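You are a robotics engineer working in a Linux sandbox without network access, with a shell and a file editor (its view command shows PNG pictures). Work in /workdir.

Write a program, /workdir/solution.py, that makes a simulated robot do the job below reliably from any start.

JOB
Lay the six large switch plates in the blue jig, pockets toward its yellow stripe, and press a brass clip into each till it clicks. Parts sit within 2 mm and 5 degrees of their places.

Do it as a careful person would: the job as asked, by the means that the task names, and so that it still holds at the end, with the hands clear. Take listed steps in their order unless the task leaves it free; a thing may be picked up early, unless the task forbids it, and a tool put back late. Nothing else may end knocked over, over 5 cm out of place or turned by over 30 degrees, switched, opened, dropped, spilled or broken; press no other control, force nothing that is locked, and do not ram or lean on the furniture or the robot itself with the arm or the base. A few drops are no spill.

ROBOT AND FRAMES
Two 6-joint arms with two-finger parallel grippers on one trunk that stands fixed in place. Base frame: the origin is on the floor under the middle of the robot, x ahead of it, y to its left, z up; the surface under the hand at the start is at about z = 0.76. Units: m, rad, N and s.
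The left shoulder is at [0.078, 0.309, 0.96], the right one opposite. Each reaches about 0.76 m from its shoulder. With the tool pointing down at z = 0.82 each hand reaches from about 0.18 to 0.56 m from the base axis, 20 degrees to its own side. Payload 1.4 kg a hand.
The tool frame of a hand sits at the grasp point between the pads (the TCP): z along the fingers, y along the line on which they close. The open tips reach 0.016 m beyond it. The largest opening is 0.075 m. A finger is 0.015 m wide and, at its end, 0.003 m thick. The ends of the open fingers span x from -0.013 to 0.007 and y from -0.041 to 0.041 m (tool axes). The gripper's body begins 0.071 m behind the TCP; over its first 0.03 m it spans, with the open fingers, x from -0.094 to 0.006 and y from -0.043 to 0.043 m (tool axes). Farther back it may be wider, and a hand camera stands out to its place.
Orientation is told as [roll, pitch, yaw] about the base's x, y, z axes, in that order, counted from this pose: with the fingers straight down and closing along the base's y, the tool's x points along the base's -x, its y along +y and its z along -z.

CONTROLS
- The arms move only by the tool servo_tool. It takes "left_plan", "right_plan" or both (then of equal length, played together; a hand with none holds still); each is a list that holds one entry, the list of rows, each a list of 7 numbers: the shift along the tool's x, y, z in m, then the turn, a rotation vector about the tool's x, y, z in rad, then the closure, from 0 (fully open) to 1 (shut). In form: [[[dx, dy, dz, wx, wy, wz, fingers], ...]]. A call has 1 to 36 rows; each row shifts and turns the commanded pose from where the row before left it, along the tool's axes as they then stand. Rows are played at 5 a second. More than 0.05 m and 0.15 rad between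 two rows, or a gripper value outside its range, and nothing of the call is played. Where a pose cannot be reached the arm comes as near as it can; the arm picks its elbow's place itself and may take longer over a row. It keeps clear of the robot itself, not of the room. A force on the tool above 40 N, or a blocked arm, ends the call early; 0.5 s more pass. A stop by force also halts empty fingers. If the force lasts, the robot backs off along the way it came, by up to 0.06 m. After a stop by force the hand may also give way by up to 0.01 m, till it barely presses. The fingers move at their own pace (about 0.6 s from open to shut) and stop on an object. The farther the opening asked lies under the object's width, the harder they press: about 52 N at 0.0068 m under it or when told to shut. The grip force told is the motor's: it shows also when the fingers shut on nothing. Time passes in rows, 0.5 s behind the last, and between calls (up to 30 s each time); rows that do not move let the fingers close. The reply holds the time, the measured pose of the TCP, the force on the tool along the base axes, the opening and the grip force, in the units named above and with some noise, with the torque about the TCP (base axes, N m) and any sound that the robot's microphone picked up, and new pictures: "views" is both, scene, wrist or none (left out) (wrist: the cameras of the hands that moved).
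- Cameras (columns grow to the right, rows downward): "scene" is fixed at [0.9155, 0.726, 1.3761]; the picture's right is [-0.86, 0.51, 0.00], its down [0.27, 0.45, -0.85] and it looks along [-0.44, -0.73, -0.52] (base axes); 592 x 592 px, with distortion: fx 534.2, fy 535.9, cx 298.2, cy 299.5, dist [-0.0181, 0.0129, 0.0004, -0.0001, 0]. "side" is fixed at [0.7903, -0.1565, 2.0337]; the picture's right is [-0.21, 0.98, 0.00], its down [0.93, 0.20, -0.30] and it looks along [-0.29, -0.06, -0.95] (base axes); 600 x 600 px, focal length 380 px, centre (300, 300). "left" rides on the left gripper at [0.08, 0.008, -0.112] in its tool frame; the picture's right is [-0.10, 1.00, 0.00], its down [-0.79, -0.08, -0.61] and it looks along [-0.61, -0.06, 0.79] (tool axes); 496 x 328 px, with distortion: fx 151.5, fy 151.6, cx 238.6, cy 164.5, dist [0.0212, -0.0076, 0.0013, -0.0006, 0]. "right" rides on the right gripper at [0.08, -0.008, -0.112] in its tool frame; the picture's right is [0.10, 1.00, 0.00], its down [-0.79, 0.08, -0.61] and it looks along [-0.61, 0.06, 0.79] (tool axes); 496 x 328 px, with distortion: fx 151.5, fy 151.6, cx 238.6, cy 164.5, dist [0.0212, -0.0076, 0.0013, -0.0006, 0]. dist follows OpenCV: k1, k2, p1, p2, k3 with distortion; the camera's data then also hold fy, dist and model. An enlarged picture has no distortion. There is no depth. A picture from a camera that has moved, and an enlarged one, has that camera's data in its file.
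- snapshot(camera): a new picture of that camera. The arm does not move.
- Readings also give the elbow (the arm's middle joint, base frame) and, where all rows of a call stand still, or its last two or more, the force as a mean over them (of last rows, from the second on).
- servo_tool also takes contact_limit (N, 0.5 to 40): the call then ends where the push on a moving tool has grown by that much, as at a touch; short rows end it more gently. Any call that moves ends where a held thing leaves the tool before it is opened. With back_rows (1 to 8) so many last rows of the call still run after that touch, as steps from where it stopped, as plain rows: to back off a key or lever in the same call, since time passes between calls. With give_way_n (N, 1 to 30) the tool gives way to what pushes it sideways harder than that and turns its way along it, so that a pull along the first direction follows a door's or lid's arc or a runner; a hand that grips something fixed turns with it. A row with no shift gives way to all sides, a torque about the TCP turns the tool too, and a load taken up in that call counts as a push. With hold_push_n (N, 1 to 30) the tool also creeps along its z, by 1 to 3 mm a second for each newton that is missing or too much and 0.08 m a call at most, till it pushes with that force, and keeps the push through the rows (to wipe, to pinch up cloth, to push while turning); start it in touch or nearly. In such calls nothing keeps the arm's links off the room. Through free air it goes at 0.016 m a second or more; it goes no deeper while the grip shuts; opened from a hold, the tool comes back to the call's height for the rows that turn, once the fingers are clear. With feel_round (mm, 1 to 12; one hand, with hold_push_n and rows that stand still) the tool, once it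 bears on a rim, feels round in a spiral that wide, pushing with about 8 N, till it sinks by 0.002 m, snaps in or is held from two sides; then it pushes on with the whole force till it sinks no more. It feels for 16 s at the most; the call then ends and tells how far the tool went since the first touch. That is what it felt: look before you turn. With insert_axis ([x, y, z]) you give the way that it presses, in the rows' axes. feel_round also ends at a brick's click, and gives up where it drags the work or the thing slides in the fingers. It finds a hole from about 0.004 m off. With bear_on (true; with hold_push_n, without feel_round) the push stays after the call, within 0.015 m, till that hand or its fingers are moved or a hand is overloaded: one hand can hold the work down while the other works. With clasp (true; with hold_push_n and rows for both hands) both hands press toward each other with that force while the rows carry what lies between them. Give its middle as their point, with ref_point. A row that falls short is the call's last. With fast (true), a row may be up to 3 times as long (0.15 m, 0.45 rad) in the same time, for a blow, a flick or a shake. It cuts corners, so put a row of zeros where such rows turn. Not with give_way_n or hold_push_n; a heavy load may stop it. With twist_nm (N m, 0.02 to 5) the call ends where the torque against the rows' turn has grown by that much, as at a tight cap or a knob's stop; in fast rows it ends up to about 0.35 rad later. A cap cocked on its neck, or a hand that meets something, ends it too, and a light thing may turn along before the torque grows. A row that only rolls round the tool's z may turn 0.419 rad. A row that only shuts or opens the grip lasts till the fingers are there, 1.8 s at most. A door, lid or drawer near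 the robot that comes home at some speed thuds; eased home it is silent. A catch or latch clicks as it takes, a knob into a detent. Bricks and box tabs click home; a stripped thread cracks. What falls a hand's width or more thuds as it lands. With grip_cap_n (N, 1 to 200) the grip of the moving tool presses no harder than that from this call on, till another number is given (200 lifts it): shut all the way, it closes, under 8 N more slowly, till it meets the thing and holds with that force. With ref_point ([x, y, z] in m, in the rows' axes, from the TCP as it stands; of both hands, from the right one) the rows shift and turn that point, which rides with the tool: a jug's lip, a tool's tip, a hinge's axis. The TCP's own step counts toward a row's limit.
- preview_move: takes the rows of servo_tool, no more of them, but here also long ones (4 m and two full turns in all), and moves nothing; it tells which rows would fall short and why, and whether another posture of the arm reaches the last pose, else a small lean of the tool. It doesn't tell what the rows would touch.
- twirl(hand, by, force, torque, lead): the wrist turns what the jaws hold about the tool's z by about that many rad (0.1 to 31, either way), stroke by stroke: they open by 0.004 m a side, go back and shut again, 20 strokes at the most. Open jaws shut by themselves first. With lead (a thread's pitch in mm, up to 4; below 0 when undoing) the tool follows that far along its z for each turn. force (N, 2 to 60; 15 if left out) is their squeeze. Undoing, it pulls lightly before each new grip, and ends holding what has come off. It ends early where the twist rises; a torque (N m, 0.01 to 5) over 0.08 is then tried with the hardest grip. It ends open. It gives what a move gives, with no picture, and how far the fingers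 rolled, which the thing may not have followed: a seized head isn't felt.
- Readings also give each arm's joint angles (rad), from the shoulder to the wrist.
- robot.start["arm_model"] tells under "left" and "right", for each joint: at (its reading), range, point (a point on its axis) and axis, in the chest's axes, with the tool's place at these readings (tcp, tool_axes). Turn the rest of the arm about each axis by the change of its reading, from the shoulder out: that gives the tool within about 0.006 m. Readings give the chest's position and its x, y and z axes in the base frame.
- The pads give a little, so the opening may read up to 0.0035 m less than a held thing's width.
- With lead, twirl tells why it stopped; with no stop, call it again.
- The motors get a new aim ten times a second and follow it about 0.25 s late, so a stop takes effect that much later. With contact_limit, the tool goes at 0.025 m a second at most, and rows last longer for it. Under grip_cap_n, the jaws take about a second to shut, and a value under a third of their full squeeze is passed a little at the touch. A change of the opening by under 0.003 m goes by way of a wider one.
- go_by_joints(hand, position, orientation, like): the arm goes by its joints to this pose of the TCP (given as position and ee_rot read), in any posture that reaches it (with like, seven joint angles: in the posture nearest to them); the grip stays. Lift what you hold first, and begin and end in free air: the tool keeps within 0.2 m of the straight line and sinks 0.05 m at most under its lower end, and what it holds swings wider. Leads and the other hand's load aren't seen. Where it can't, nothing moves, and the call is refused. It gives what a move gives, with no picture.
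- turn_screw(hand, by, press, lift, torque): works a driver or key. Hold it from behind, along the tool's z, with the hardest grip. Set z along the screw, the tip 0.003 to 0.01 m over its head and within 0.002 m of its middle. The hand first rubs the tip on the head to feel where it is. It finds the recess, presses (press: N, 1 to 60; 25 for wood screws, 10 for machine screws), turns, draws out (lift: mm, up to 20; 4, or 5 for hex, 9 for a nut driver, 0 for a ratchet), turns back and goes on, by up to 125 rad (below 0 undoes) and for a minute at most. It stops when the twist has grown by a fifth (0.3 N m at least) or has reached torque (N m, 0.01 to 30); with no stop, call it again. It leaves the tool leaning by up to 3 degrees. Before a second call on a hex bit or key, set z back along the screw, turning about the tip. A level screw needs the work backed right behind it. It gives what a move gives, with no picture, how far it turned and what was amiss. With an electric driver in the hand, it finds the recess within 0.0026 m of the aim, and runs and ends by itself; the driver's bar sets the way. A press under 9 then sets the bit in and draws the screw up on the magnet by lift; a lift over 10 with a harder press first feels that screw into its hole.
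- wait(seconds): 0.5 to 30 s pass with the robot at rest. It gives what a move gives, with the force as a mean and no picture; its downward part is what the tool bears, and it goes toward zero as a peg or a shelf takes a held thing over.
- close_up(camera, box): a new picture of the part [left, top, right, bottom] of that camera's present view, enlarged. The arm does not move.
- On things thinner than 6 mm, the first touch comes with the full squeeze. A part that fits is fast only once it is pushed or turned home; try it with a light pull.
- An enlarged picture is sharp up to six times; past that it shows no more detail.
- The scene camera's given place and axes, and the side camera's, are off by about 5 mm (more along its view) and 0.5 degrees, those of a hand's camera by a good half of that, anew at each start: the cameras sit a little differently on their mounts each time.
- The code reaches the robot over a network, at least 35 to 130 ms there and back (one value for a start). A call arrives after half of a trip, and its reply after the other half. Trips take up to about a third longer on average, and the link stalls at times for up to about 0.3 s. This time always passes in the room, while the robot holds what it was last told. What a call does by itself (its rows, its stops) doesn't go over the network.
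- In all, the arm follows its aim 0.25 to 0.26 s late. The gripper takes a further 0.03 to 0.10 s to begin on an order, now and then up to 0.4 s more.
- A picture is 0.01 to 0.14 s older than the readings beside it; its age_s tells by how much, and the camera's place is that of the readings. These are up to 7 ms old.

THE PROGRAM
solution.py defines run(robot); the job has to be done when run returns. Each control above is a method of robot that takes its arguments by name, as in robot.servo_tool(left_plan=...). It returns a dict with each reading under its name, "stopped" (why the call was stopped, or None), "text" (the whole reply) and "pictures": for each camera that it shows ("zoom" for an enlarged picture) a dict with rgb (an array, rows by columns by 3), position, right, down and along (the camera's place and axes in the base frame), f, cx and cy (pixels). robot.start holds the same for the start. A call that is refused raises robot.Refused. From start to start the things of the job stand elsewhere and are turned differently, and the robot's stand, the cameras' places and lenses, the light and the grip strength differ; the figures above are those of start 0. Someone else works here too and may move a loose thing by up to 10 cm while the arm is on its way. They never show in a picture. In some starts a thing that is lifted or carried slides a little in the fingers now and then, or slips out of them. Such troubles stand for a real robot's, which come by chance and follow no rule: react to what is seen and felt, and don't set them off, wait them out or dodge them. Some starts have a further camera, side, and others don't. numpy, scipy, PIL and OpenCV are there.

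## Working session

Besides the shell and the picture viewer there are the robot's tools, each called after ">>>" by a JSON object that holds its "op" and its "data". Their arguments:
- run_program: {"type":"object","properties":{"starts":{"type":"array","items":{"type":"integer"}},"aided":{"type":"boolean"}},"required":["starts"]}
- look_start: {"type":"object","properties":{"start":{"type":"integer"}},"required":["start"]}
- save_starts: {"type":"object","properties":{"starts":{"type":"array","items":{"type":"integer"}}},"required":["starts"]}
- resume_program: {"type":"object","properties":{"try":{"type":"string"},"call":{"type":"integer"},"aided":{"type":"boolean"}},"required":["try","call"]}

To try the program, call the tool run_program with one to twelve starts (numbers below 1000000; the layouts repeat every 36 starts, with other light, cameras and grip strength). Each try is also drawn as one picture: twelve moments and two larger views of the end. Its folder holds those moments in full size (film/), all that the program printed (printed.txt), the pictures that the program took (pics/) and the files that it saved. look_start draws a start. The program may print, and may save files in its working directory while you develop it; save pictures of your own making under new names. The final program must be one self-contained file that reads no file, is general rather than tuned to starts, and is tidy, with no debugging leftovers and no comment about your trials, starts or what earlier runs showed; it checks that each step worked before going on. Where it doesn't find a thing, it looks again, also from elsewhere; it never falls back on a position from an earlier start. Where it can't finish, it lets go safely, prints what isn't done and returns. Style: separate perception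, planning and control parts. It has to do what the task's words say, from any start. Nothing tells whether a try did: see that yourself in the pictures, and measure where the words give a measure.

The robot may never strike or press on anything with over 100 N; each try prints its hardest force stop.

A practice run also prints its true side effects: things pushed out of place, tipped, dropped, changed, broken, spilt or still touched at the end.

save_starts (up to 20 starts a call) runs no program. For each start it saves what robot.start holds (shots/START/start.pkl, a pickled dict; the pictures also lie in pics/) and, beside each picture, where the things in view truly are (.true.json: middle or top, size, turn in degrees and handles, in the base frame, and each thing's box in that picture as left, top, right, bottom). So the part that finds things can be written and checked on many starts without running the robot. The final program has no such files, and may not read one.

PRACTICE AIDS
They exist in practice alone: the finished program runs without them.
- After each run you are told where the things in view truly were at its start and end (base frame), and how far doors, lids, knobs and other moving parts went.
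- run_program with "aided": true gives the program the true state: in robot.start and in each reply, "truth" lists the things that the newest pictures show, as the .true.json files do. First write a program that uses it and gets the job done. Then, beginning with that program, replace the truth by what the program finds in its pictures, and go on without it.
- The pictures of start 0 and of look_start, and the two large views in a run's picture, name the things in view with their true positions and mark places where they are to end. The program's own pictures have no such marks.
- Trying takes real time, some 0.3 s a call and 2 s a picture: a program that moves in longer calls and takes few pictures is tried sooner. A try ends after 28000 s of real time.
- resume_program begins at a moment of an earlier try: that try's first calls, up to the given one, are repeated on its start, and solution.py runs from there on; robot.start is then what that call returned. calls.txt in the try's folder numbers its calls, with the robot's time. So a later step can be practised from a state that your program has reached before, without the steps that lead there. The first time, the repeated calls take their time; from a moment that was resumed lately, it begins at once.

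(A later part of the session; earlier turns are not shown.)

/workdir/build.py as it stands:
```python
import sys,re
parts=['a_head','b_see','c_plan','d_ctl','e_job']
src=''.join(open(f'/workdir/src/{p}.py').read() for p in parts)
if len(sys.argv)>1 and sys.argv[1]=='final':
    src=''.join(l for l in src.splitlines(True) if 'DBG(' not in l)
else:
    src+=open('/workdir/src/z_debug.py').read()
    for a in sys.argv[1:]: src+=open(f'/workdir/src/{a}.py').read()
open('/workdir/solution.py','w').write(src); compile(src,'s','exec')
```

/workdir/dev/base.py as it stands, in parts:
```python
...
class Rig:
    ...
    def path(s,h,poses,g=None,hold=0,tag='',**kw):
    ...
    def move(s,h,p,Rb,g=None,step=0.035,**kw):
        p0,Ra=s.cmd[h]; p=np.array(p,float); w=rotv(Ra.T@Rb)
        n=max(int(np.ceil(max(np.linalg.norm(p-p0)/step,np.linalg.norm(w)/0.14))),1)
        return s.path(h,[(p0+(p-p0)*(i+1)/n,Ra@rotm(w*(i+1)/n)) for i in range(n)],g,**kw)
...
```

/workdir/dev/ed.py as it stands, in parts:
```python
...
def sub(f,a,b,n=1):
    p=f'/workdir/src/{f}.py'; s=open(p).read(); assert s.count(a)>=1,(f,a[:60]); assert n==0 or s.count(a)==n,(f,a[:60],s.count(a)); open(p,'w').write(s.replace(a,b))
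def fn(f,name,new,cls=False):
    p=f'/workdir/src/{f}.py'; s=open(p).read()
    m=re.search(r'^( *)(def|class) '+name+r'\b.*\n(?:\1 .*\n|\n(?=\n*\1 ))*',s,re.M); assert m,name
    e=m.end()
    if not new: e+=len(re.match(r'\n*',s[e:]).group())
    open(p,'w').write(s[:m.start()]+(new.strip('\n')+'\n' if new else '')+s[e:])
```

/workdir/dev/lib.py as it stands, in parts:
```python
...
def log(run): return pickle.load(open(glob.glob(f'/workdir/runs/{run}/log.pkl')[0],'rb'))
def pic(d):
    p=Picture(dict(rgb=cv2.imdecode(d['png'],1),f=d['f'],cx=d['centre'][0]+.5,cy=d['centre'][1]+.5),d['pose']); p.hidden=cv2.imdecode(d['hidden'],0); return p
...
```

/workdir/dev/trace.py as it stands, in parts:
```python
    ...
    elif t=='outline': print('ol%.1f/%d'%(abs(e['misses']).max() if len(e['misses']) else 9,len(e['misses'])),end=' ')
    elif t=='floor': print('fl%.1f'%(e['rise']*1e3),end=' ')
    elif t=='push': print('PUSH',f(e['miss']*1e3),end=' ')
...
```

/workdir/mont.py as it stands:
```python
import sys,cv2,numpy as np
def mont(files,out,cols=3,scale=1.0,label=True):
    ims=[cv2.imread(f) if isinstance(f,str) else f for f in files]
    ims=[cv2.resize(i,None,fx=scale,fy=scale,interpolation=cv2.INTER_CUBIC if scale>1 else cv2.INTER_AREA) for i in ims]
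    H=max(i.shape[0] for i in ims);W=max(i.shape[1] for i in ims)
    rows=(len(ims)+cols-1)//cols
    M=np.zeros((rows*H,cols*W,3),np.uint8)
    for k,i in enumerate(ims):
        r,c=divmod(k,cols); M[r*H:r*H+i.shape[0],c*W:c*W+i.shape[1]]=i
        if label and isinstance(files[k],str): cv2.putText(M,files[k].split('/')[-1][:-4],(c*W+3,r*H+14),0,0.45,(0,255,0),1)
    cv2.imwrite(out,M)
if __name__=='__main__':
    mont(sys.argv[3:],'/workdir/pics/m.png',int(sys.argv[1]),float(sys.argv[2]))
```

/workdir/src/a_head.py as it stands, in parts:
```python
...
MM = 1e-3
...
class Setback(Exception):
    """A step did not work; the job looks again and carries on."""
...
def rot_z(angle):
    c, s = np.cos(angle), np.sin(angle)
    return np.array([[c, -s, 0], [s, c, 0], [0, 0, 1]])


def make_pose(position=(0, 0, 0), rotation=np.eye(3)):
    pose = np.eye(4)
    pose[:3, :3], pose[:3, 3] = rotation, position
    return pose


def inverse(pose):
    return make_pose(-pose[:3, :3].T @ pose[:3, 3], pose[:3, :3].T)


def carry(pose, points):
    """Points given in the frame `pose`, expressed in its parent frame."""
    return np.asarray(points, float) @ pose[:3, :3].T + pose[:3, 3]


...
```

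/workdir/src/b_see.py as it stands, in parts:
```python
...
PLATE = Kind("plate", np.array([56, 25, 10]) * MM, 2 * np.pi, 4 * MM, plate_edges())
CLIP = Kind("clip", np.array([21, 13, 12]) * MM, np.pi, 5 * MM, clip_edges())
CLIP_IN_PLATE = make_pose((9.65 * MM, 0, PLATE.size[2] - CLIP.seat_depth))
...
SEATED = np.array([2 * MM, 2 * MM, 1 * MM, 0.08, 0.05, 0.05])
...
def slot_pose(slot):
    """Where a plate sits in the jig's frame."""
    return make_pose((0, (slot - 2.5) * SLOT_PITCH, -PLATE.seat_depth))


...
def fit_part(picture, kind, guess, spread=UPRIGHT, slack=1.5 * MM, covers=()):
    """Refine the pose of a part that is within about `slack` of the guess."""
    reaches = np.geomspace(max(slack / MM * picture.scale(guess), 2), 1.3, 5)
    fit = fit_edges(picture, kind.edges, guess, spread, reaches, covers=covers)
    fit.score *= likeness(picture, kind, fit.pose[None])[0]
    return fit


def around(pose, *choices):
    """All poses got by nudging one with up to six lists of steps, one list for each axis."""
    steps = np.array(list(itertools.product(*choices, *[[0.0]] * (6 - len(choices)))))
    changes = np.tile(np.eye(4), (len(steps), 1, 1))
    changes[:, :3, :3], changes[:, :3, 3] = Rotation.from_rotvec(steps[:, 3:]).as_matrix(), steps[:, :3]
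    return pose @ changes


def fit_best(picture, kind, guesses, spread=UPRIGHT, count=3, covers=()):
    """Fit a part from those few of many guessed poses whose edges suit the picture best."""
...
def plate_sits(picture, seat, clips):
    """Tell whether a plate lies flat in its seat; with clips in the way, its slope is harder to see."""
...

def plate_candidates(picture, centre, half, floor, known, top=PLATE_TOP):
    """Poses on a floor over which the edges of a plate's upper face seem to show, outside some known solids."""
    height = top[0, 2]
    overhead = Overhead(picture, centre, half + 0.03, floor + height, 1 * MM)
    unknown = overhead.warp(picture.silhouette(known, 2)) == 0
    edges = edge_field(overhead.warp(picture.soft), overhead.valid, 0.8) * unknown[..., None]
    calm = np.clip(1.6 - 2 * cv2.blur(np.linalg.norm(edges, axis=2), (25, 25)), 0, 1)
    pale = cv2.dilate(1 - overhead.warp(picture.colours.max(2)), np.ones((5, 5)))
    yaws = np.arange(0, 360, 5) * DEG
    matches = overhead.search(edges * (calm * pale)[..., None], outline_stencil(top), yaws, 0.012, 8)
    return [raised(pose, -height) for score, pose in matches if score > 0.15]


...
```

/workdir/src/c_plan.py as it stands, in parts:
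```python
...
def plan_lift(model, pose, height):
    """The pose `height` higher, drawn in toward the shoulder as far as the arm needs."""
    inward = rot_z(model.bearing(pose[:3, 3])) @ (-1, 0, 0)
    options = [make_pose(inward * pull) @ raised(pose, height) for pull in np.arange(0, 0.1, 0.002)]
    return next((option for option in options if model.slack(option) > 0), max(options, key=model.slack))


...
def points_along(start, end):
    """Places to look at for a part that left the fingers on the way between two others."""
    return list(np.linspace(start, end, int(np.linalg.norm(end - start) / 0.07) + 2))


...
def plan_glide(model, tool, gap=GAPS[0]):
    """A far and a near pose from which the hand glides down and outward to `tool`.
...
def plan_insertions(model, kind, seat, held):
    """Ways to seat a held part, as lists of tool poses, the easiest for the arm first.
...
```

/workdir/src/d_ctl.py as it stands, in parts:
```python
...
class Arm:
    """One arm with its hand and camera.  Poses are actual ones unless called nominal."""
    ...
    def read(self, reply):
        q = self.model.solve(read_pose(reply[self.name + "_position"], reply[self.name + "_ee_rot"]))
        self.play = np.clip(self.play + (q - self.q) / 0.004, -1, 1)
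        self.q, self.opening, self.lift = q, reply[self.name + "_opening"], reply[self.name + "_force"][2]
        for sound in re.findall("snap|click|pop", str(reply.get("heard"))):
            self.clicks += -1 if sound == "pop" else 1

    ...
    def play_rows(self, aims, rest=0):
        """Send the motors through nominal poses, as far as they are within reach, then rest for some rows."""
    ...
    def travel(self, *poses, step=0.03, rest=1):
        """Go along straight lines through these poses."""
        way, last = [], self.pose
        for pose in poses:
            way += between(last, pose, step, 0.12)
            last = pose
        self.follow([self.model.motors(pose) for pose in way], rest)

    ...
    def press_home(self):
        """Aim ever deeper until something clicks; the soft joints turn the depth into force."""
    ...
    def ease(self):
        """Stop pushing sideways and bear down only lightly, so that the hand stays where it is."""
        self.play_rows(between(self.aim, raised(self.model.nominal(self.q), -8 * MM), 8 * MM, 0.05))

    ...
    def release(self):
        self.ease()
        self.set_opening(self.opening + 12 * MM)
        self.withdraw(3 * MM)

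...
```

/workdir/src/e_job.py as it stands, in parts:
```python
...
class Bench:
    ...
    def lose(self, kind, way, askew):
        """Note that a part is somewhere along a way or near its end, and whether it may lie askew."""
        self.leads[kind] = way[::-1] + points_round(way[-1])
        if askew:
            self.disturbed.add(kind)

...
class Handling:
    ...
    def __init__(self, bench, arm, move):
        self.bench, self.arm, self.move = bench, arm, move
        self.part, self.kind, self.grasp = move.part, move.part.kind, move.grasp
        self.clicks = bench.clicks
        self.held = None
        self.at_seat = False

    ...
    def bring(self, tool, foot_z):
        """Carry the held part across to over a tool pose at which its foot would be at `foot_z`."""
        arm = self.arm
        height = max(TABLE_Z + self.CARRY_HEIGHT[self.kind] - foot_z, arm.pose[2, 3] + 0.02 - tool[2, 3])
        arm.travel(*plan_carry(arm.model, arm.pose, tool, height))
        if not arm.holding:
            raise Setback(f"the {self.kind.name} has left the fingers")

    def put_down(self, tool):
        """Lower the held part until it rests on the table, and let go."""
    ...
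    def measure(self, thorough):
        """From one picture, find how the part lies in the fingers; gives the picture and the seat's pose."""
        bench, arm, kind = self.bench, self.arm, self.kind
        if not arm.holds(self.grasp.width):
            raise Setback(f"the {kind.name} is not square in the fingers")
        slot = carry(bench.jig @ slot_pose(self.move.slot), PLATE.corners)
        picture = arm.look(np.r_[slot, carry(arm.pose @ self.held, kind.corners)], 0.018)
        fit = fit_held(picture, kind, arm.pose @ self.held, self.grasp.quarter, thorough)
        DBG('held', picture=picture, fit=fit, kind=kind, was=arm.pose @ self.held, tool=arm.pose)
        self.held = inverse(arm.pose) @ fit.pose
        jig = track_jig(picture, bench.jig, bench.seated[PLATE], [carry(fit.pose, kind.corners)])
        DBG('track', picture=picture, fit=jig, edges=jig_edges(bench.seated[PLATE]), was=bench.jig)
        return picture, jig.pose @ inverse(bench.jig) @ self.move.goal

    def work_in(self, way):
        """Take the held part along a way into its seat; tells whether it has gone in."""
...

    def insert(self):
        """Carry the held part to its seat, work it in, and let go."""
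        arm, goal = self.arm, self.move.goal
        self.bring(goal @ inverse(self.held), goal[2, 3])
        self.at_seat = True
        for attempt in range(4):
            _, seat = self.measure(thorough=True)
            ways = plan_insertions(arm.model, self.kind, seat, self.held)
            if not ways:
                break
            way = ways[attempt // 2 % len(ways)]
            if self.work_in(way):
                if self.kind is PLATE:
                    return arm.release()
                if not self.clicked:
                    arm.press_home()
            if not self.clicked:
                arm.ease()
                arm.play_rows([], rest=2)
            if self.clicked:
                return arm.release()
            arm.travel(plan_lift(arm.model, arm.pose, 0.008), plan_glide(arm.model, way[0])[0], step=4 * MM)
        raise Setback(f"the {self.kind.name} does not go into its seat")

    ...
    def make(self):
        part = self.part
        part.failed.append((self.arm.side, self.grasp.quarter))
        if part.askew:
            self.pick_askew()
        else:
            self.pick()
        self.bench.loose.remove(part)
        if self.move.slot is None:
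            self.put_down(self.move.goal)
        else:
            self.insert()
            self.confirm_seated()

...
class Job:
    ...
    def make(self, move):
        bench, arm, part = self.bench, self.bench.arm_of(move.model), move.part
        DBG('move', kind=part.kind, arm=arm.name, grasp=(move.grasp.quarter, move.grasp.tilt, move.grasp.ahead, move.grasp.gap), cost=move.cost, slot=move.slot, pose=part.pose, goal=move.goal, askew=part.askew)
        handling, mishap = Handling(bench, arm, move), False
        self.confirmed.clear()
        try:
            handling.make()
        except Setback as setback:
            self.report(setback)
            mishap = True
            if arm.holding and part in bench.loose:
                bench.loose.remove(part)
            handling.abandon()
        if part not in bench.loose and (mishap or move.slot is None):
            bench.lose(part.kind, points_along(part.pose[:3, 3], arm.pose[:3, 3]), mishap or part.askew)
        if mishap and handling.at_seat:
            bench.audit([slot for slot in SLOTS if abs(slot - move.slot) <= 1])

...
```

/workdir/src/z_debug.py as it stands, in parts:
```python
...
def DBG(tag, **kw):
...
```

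View /workdir/pics/m1.png

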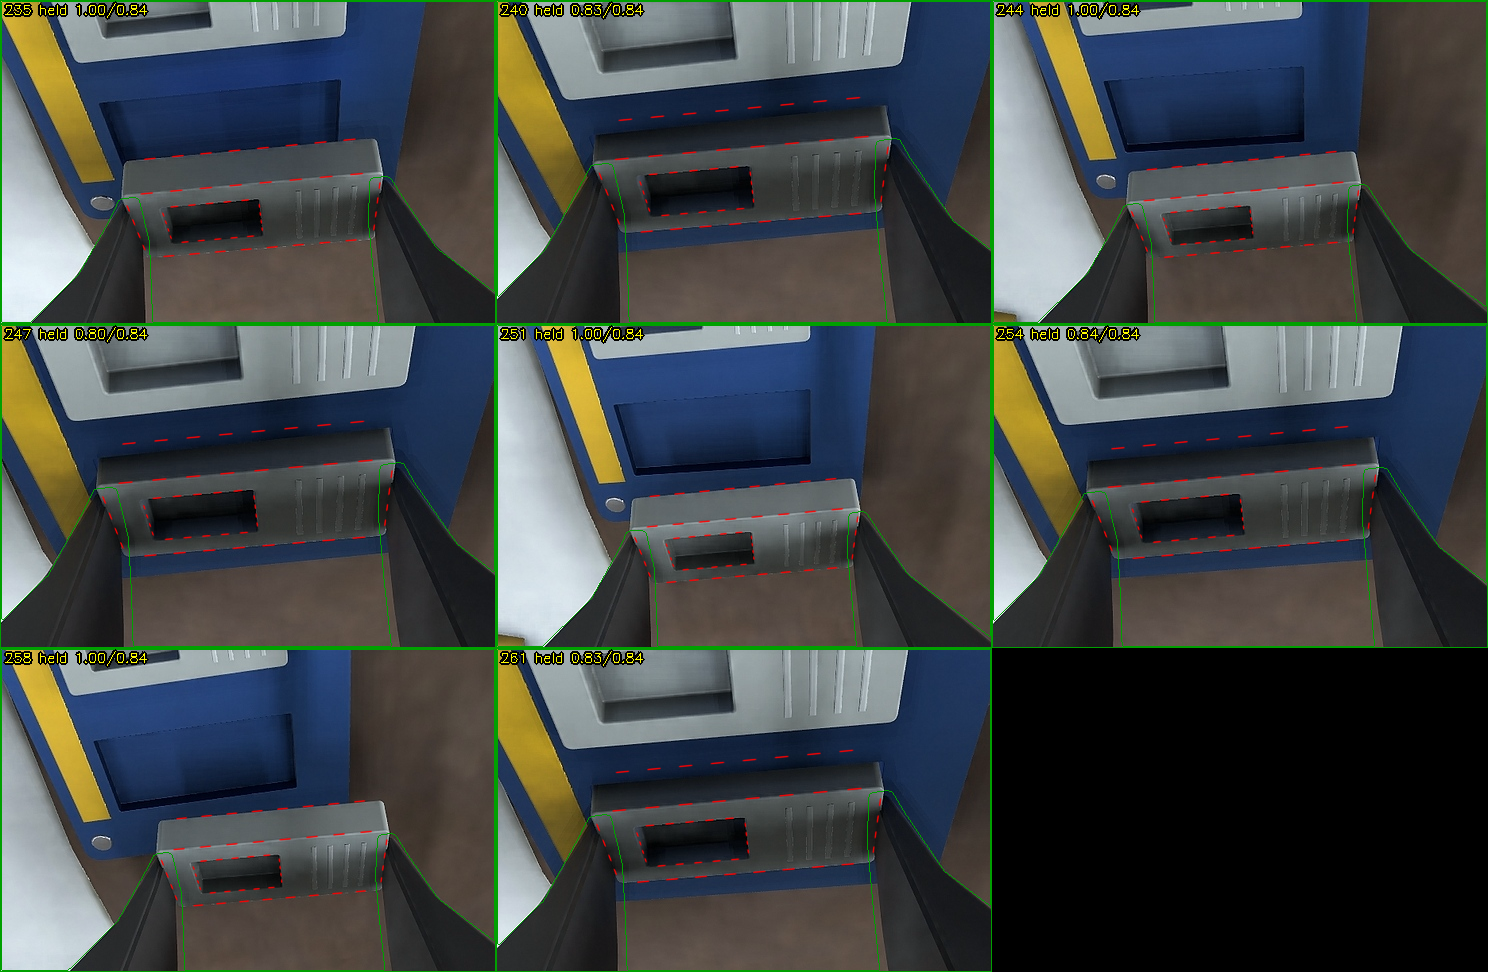

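View /workdir/pics/m.png

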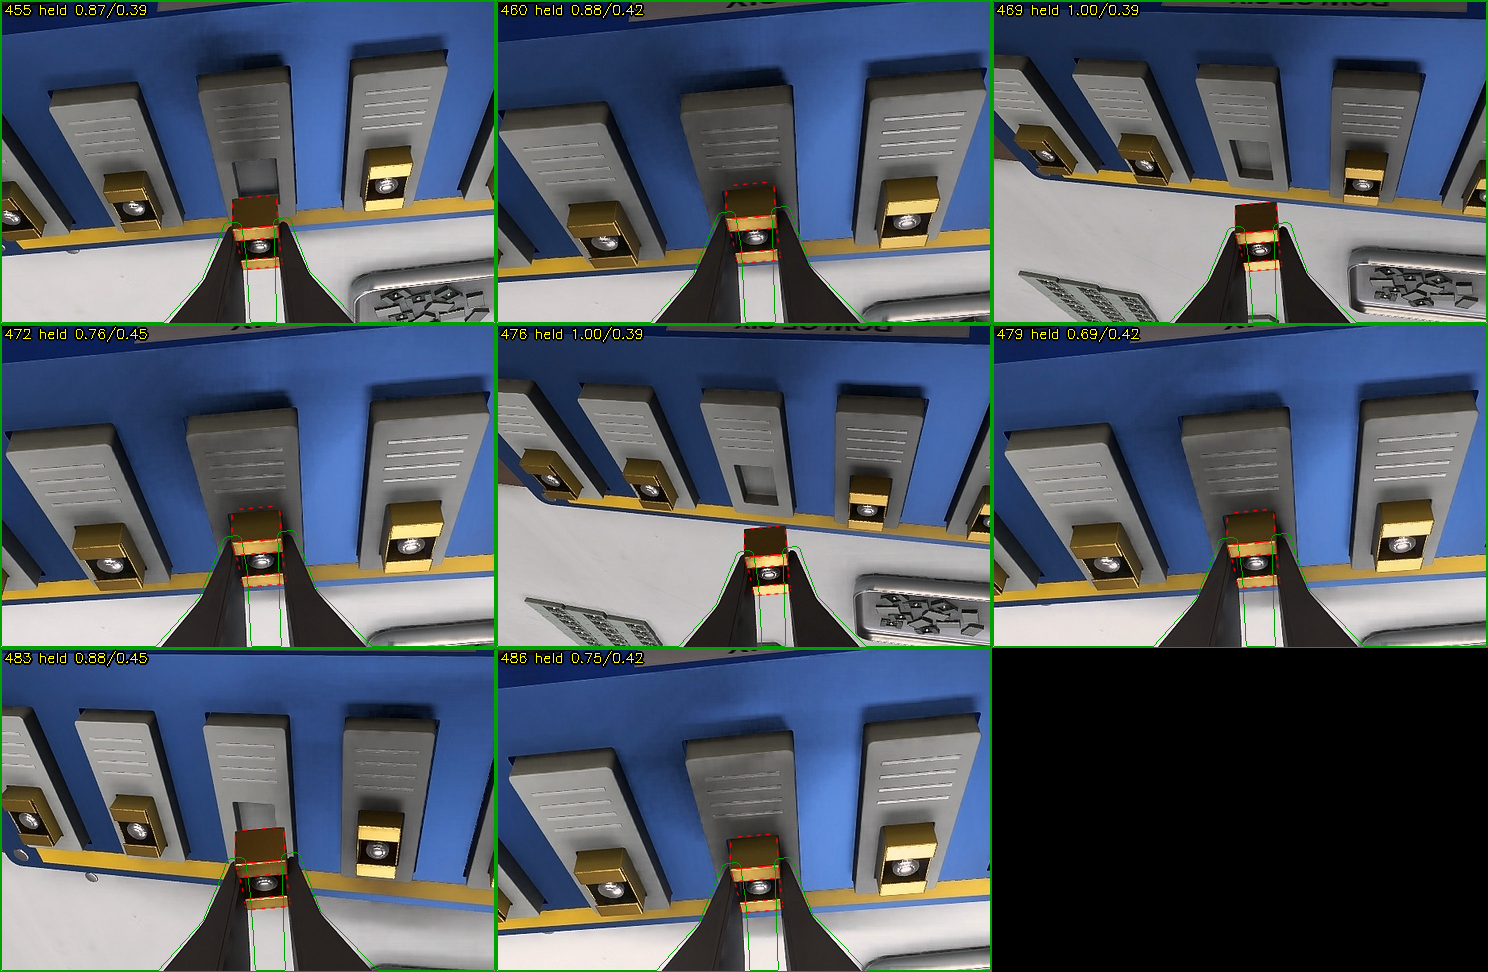

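```bash
cd /workdir && export OMP_NUM_THREADS=1; cat > /tmp/hang.py <<'E'
exec(open('/workdir/dev/lib.py').read())
import os
def hanging(picture, clip, slot):
    turn = 0 if clip[:3, 0] @ slot[:3, 0] > 0 else np.pi
    steps = np.arange(-1, 2) * MM
    guesses = around(clip @ make_pose(rotation=rot_z(turn)), steps, steps / 2, [0], [0], np.arange(-3, 4) * 0.06, (-0.03, 0, 0.03))
    return fit_best(picture, PLATE, guesses @ inverse(CLIP_IN_PLATE), SEATED / 2, covers=[carry(clip, CLIP.corners)])
out=[]
for d in sorted(glob.glob('/workdir/runs/02[69]_start*')):
    run=os.path.basename(d)
    try: L=log(run)
    except Exception: continue
    for i,e in enumerate(L):
        if e['tag']=='move': mv=e; n=0
        if e['tag']=='held' and e['kind']=='clip':
            n+=1
            if n%2==1:
                jig=L[i+1]['fit']['pose']; p=pic(e['picture']); slot=jig@slot_pose(mv['slot'])
                f=hanging(p,e['fit']['pose'],slot)
                out.append((round(f.score,2),round(f.seen,2),run,e['call'],n,plate_sits(p,slot,[carry(e['fit']['pose'],CLIP.corners)]),round(fit_part(p,PLATE,slot,SEATED,covers=[carry(e['fit']['pose'],CLIP.corners)]).score,2)))
out.sort(reverse=True)
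for o in out[:16]: print(o)
print(len(out),sum(o[5] for o in out)); print([o for o in out if o[4]>1])
E
python3 /tmp/hang.py
```

```text
(np.float64(1.0), np.float64(0.41), '029_start206', 362, 5, np.False_, np.float64(0.42))
(np.float64(1.0), np.float64(0.41), '029_start206', 350, 3, np.False_, np.float64(0.44))
(np.float64(0.88), np.float64(0.37), '029_start206', 588, 1, np.False_, np.float64(0.5))
(np.float64(0.88), np.float64(0.37), '029_start206', 374, 7, np.False_, np.float64(0.33))
(np.float64(0.7), np.float64(0.4), '026_start95', 446, 1, np.True_, np.float64(0.85))
(np.float64(0.67), np.float64(0.38), '029_start205', 320, 1, np.True_, np.float64(1.0))
(np.float64(0.66), np.float64(0.38), '026_start120', 346, 1, np.True_, np.float64(1.0))
(np.float64(0.65), np.float64(0.36), '029_start210', 520, 1, np.True_, np.float64(1.0))
(np.float64(0.65), np.float64(0.36), '029_start209', 388, 1, np.True_, np.float64(1.0))
(np.float64(0.63), np.float64(0.41), '026_start107', 296, 1, np.True_, np.float64(1.0))
(np.float64(0.63), np.float64(0.38), '026_start97', 334, 1, np.True_, np.float64(1.0))
(np.float64(0.62), np.float64(0.38), '029_start200', 301, 1, np.True_, np.float64(1.0))
(np.float64(0.62), np.float64(0.38), '026_start88', 301, 1, np.True_, np.float64(1.0))
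(np.float64(0.61), np.float64(0.48), '029_start208', 385, 1, np.True_, np.float64(1.0))
(np.float64(0.6), np.float64(0.38), '029_start206', 314, 1, np.True_, np.float64(1.0))
(np.float64(0.59), np.float64(0.5), '029_start210', 402, 1, np.True_, np.float64(0.91))
167 149
[(np.float64(1.0), np.float64(0.41), '029_start206', 362, 5, np.False_, np.float64(0.42)), (np.float64(1.0), np.float64(0.41), '029_start206', 350, 3, np.False_, np.float64(0.44)), (np.float64(0.88), np.float64(0.37), '029_start206', 374, 7, np.False_, np.float64(0.33)), (np.float64(0.44), np.float64(0.37), '029_start206', 597, 3, np.False_, np.float64(0.53)), (np.float64(0.38), np.float64(0.46), '026_start74', 393, 3, np.True_, np.float64(0.94)), (np.float64(0.38), np.float64(0.41), '029_start210', 476, 5, np.False_, np.float64(0.79)), (np.float64(0.32), np.float64(0.46), '026_start97', 414, 3, np.True_, np.float64(0.87)), (np.float64(0.31), np.float64(0.43), '029_start210', 469, 3, np.False_, np.float64(0.83)), (np.float64(0.27), np.float64(0.43), '029_start210', 483, 7, np.True_, np.float64(0.88)), (np.float64(0.24), np.float64(0.5), '026_start120', 493, 3, np.True_, np.float64(0.9)), (np.float64(0.23), np.float64(0.39), '029_start206', 607, 5, np.False_, np.float64(0.68)), (np.float64(0.22), np.float64(0.5), '029_start211', 478, 3, np.True_, np.float64(0.84)), (np.float64(0.22), np.float64(0.41), '029_start211', 363, 3, np.True_, np.float64(0.89)), (np.float64(0.22), np.float64(0.37), '029_start206', 622, 7, np.False_, np.float64(0.93)), (np.float64(0.18), np.float64(0.43), '029_start203', 345, 3, np.True_, np.float64(0.86)), (np.float64(0.17), np.float64(0.43), '029_start207', 422, 3, np.True_, np.float64(0.96)), (np.float64(0.0), np.float64(0.41), '029_start206', 836, 7, np.False_, np.float64(0.0)),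 (np.float64(0.0), np.float64(0.41), '029_start206', 819, 3, np.False_, np.float64(0.0)), (np.float64(0.0), np.float64(0.39), '029_start206', 826, 5, np.False_, np.float64(0.0))]
```

```bash
cd /workdir && python3 - <<'E'
exec(open('dev/ed.py').read())
import inspect
print(open('dev/ed.py').read())
E
cat src/x5.py src/x6.py
```

```text
import re
def sub(f,a,b,n=1):
    p=f'/workdir/src/{f}.py'; s=open(p).read(); assert s.count(a)>=1,(f,a[:60]); assert n==0 or s.count(a)==n,(f,a[:60],s.count(a)); open(p,'w').write(s.replace(a,b))
def fn(f,name,new,cls=False):
    p=f'/workdir/src/{f}.py'; s=open(p).read()
    m=re.search(r'^( *)(def|class) '+name+r'\b.*\n(?:\1 .*\n|\n(?=\n*\1 ))*',s,re.M); assert m,name
    e=m.end()
    if not new: e+=len(re.match(r'\n*',s[e:]).group())
    open(p,'w').write(s[:m.start()]+(new.strip('\n')+'\n' if new else '')+s[e:])


# ---- deliberate drops (development only)
import random
_bring = Handling.bring
_rng = random.Random(); _drops = []
def _dropping(self, tool, foot_z):
    arm = self.arm
    if not _drops: _rng.seed(int(abs(arm.q).sum() * 1e6)); _drops.append(None)
    if self.move.slot is not None and _drops.count(self.kind) < 2 and len(self.bench.seated[self.kind]) >= 2 and _rng.random() < 0.6:
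        _drops.append(self.kind)
        way = plan_carry(arm.model, arm.pose, tool, TABLE_Z + self.CARRY_HEIGHT[self.kind] - foot_z)
        k = max(1, len(way) - _rng.randrange(0, 5))
        arm.travel(*way[:k], rest=0)
        DBG('drop', kind=self.kind, pose=arm.pose @ self.held)
        arm.closure = 1 - (self.grasp.width + 8 * MM) / FULL_OPENING
        arm.travel(*(way[k:k + 3] or way[-1:]))
        raise Setback('dropped on purpose')
    _bring(self, tool, foot_z)
Handling.bring = _dropping

# ---- clips are let go unclicked (development only)
_insert = Handling.insert; _lazies = []
def _lazy(self):
    if self.kind is PLATE or len(_lazies) >= 2: return _insert(self)
    _lazies.append(1)
    arm, goal = self.arm, self.move.goal
    self.bring(goal @ inverse(self.held), goal[2, 3])
    self.at_seat = True
    _, seat = self.measure(thorough=True)
    way = plan_insertions(arm.model, self.kind, seat, self.held)[0]
    way = way[:2] + [raised(p, 5 * MM) for p in way[2:]]
    self.work_in(way)
    arm.play_rows([arm.model.nominal(arm.q)])
    arm.set_opening(arm.opening + 12 * MM)
    arm.withdraw(3 * MM)
Handling.insert = _lazy
```

```bash
cd /workdir && python3 - <<'E'
exec(open('dev/ed.py').read())
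sub('b_see','''def plate_candidates(''','''def plate_under(picture, clip, slot):
    """Two fits of the plate under a held clip: lying in its slot, and hanging from the clip."""
    covers, steps = [carry(clip, CLIP.corners)], np.arange(-1, 2) * MM
    facing = clip @ make_pose(rotation=rot_z(0 if clip[:3, 0] @ slot[:3, 0] > 0 else np.pi))
    guesses = around(facing, steps, steps / 2, [0], [0], np.arange(-3, 4) * 0.06, (-0.03, 0, 0.03))
    return (fit_part(picture, PLATE, slot, SEATED, covers=covers),
            fit_best(picture, PLATE, guesses @ inverse(CLIP_IN_PLATE), SEATED / 2, covers=covers))


def plate_candidates(''')
sub('e_job','''        self.part, self.kind, self.grasp = move.part, move.part.kind, move.grasp
''','''        self.part, self.kind, self.grasp, self.goal = move.part, move.part.kind, move.grasp, move.goal
''')
sub('e_job','jig.pose @ inverse(bench.jig) @ self.move.goal','jig.pose @ inverse(bench.jig) @ self.goal')
sub('e_job','''    def insert(self):
        """Carry the held part to its seat, work it in, and let go."""
        arm, goal = self.arm, self.move.goal
        self.bring(goal @ inverse(self.held), goal[2, 3])
        self.at_seat = True
        for attempt in range(4):
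            _, seat = self.measure(thorough=True)
''','''    def has_lifted_plate(self, picture, seat):
        """Tell whether the held clip carries its plate: then it has clicked unheard, and the plate is the part to seat."""
        bench, arm = self.bench, self.arm
        slot = bench.jig @ slot_pose(self.move.slot)
        lying, hanging = plate_under(picture, arm.pose @ self.held, seat @ inverse(self.goal) @ slot)
        DBG('under', lying=lying.score, hanging=hanging.score)
        if hanging.score < max(lying.score + 0.1, 0.7):
            if lying.score < 0.15:
                raise Setback("the plate is not under the clip")
            return False
        arm.clicks += 1
        bench.seated[PLATE].discard(self.move.slot)
        self.kind, self.goal, self.held = PLATE, slot, inverse(arm.pose) @ hanging.pose
        return True

    def insert(self):
        """Work the held part into the seat under it, and let go."""
        arm = self.arm
        for attempt in range(4):
            picture, seat = self.measure(thorough=True)
            if self.kind is CLIP and self.has_lifted_plate(picture, seat):
                return self.insert()
''')
sub('e_job','''            self.put_down(self.move.goal)
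        else:
            self.insert()
''','''            self.put_down(self.goal)
        else:
            self.bring(self.goal @ inverse(self.held), self.goal[2, 3])
            self.at_seat = True
            self.insert()
''')
sub('e_job','bench.lose(part.kind, points_along(','bench.lose(handling.kind, points_along(')
E
cat > src/x9.py <<'E'

# ---- some clicks are not heard (development only)
_read = Arm.read; _snaps = []
def _deaf(self, reply):
    if 'snap' in str(reply.get('heard')) and self.holding:
        _snaps.append(1)
        if len(_snaps) in (1, 3, 4, 6): reply = dict(reply, heard=None)
    _read(self, reply)
Arm.read = _deaf
E
sed -i "s/    elif t=='floor'/    elif t=='under': print('U%.2f\/%.2f'%(e['lying'],e['hanging']),end=' ')\n    elif t=='floor'/" dev/trace.py
sed -n '/def insert/,/def confirm_seated/p' src/e_job.py; python3 - <<'E'
import re
s=open('/tmp/hang.py').read()
s=s.replace("for o in out[:16]: print(o)\n","for o in sorted(out,key=lambda o:o[6])[:14]: print(o)\n").replace("; print([o for o in out if o[4]>1])","")
open('/tmp/hang.py','w').write(s)
E
OMP_NUM_THREADS=1 python3 /tmp/hang.py
```

```text
    def insert(self):
        """Work the held part into the seat under it, and let go."""
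        arm = self.arm
        for attempt in range(4):
            picture, seat = self.measure(thorough=True)
            if self.kind is CLIP and self.has_lifted_plate(picture, seat):
                return self.insert()
            ways = plan_insertions(arm.model, self.kind, seat, self.held)
            if not ways:
                break
            way = ways[attempt // 2 % len(ways)]
            if self.work_in(way):
                if self.kind is PLATE:
                    return arm.release()
                if not self.clicked:
                    arm.press_home()
            if not self.clicked:
                arm.ease()
                arm.play_rows([], rest=2)
            if self.clicked:
                return arm.release()
            arm.travel(plan_lift(arm.model, arm.pose, 0.008), plan_glide(arm.model, way[0])[0], step=4 * MM)
        raise Setback(f"the {self.kind.name} does not go into its seat")

    def confirm_seated(self):
(np.float64(0.0), np.float64(0.41), '029_start206', 836, 7, np.False_, np.float64(0.0))
(np.float64(0.0), np.float64(0.41), '029_start206', 819, 3, np.False_, np.float64(0.0))
(np.float64(0.0), np.float64(0.39), '029_start206', 826, 5, np.False_, np.float64(0.0))
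(np.float64(0.0), np.float64(0.39), '029_start206', 811, 1, np.False_, np.float64(0.0))
(np.float64(0.88), np.float64(0.37), '029_start206', 374, 7, np.False_, np.float64(0.33))
(np.float64(1.0), np.float64(0.41), '029_start206', 362, 5, np.False_, np.float64(0.42))
(np.float64(1.0), np.float64(0.41), '029_start206', 350, 3, np.False_, np.float64(0.44))
(np.float64(0.88), np.float64(0.37), '029_start206', 588, 1, np.False_, np.float64(0.5))
(np.float64(0.44), np.float64(0.37), '029_start206', 597, 3, np.False_, np.float64(0.53))
(np.float64(0.23), np.float64(0.39), '029_start206', 607, 5, np.False_, np.float64(0.68))
(np.float64(0.28), np.float64(0.5), '026_start113', 384, 1, np.True_, np.float64(0.7))
(np.float64(0.24), np.float64(0.44), '029_start204', 407, 1, np.True_, np.float64(0.72))
(np.float64(0.15), np.float64(0.4), '029_start202', 455, 1, np.True_, np.float64(0.73))
(np.float64(0.37), np.float64(0.41), '026_start95', 538, 1, np.False_, np.float64(0.74))
167 149
```

```bash
cd /workdir && python3 - <<'E'
exec(open('dev/ed.py').read())
fn('e_job','has_lifted_plate','''
    def has_lifted_plate(self, picture, seat):
        """Tell whether the held clip has taken its plate along; then it is fast, and the plate is the part to seat."""
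        bench, arm = self.bench, self.arm
        slot = bench.jig @ slot_pose(self.move.slot)
        plate = hanging_plate(picture, arm.pose @ self.held, seat @ inverse(self.goal) @ slot)
        if plate is not None:
            arm.clicks += 1
            bench.seated[PLATE].discard(self.move.slot)
            self.kind, self.goal, self.held = PLATE, slot, inverse(arm.pose) @ plate
        return plate is not None
''')
fn('b_see','plate_under','''
def hanging_plate(picture, clip, slot):
    """The pose of a plate that hangs from a held clip rather than lying in its slot, or None."""
    covers, steps = [carry(clip, CLIP.corners)], np.arange(-1, 2) * MM
    facing = clip @ make_pose(rotation=rot_z(0 if clip[:3, 0] @ slot[:3, 0] > 0 else np.pi))
    guesses = around(facing, steps, steps / 2, [0], [0], np.arange(-3, 4) * 0.06, (-0.03, 0, 0.03))
    hanging = fit_best(picture, PLATE, guesses @ inverse(CLIP_IN_PLATE), SEATED / 2, covers=covers)
    lying = fit_part(picture, PLATE, slot, SEATED, covers=covers)
    DBG('under', lying=lying.score, hanging=hanging.score)
    return hanging.pose if hanging.score > max(lying.score + 0.1, 0.6) else None
''')
fn('e_job','insert','''
    def insert(self):
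        """Work the held part into the seat under it, and let go.  Lifting a clip shows whether it has clicked unheard."""
        arm = self.arm
        _, seat = self.measure(thorough=True)
        for attempt in range(4):
            ways = plan_insertions(arm.model, self.kind, seat, self.held)
            if not ways:
                break
            way = ways[attempt // 2 % len(ways)]
            if self.work_in(way):
                if self.kind is PLATE:
                    return arm.release()
                if not self.clicked:
                    arm.press_home()
            if not self.clicked:
                arm.ease()
                arm.play_rows([], rest=2)
            if self.clicked:
                return arm.release()
            arm.travel(plan_lift(arm.model, arm.pose, 0.008), plan_glide(arm.model, way[0])[0], step=4 * MM)
            picture, seat = self.measure(thorough=True)
            if self.kind is CLIP and self.has_lifted_plate(picture, seat):
                return self.insert()
        raise Setback(f"the {self.kind.name} does not go into its seat")
''')
sub('e_job','''            arm.clicks += 1
            bench.seated[PLATE].discard''','''            arm.clicks += not self.clicked
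            bench.seated[PLATE].discard''')
E
python3 build.py x9 && python3 /tmp/names.py
```

```text
unused globals []
stored never read set()
unknown attrs set()
```

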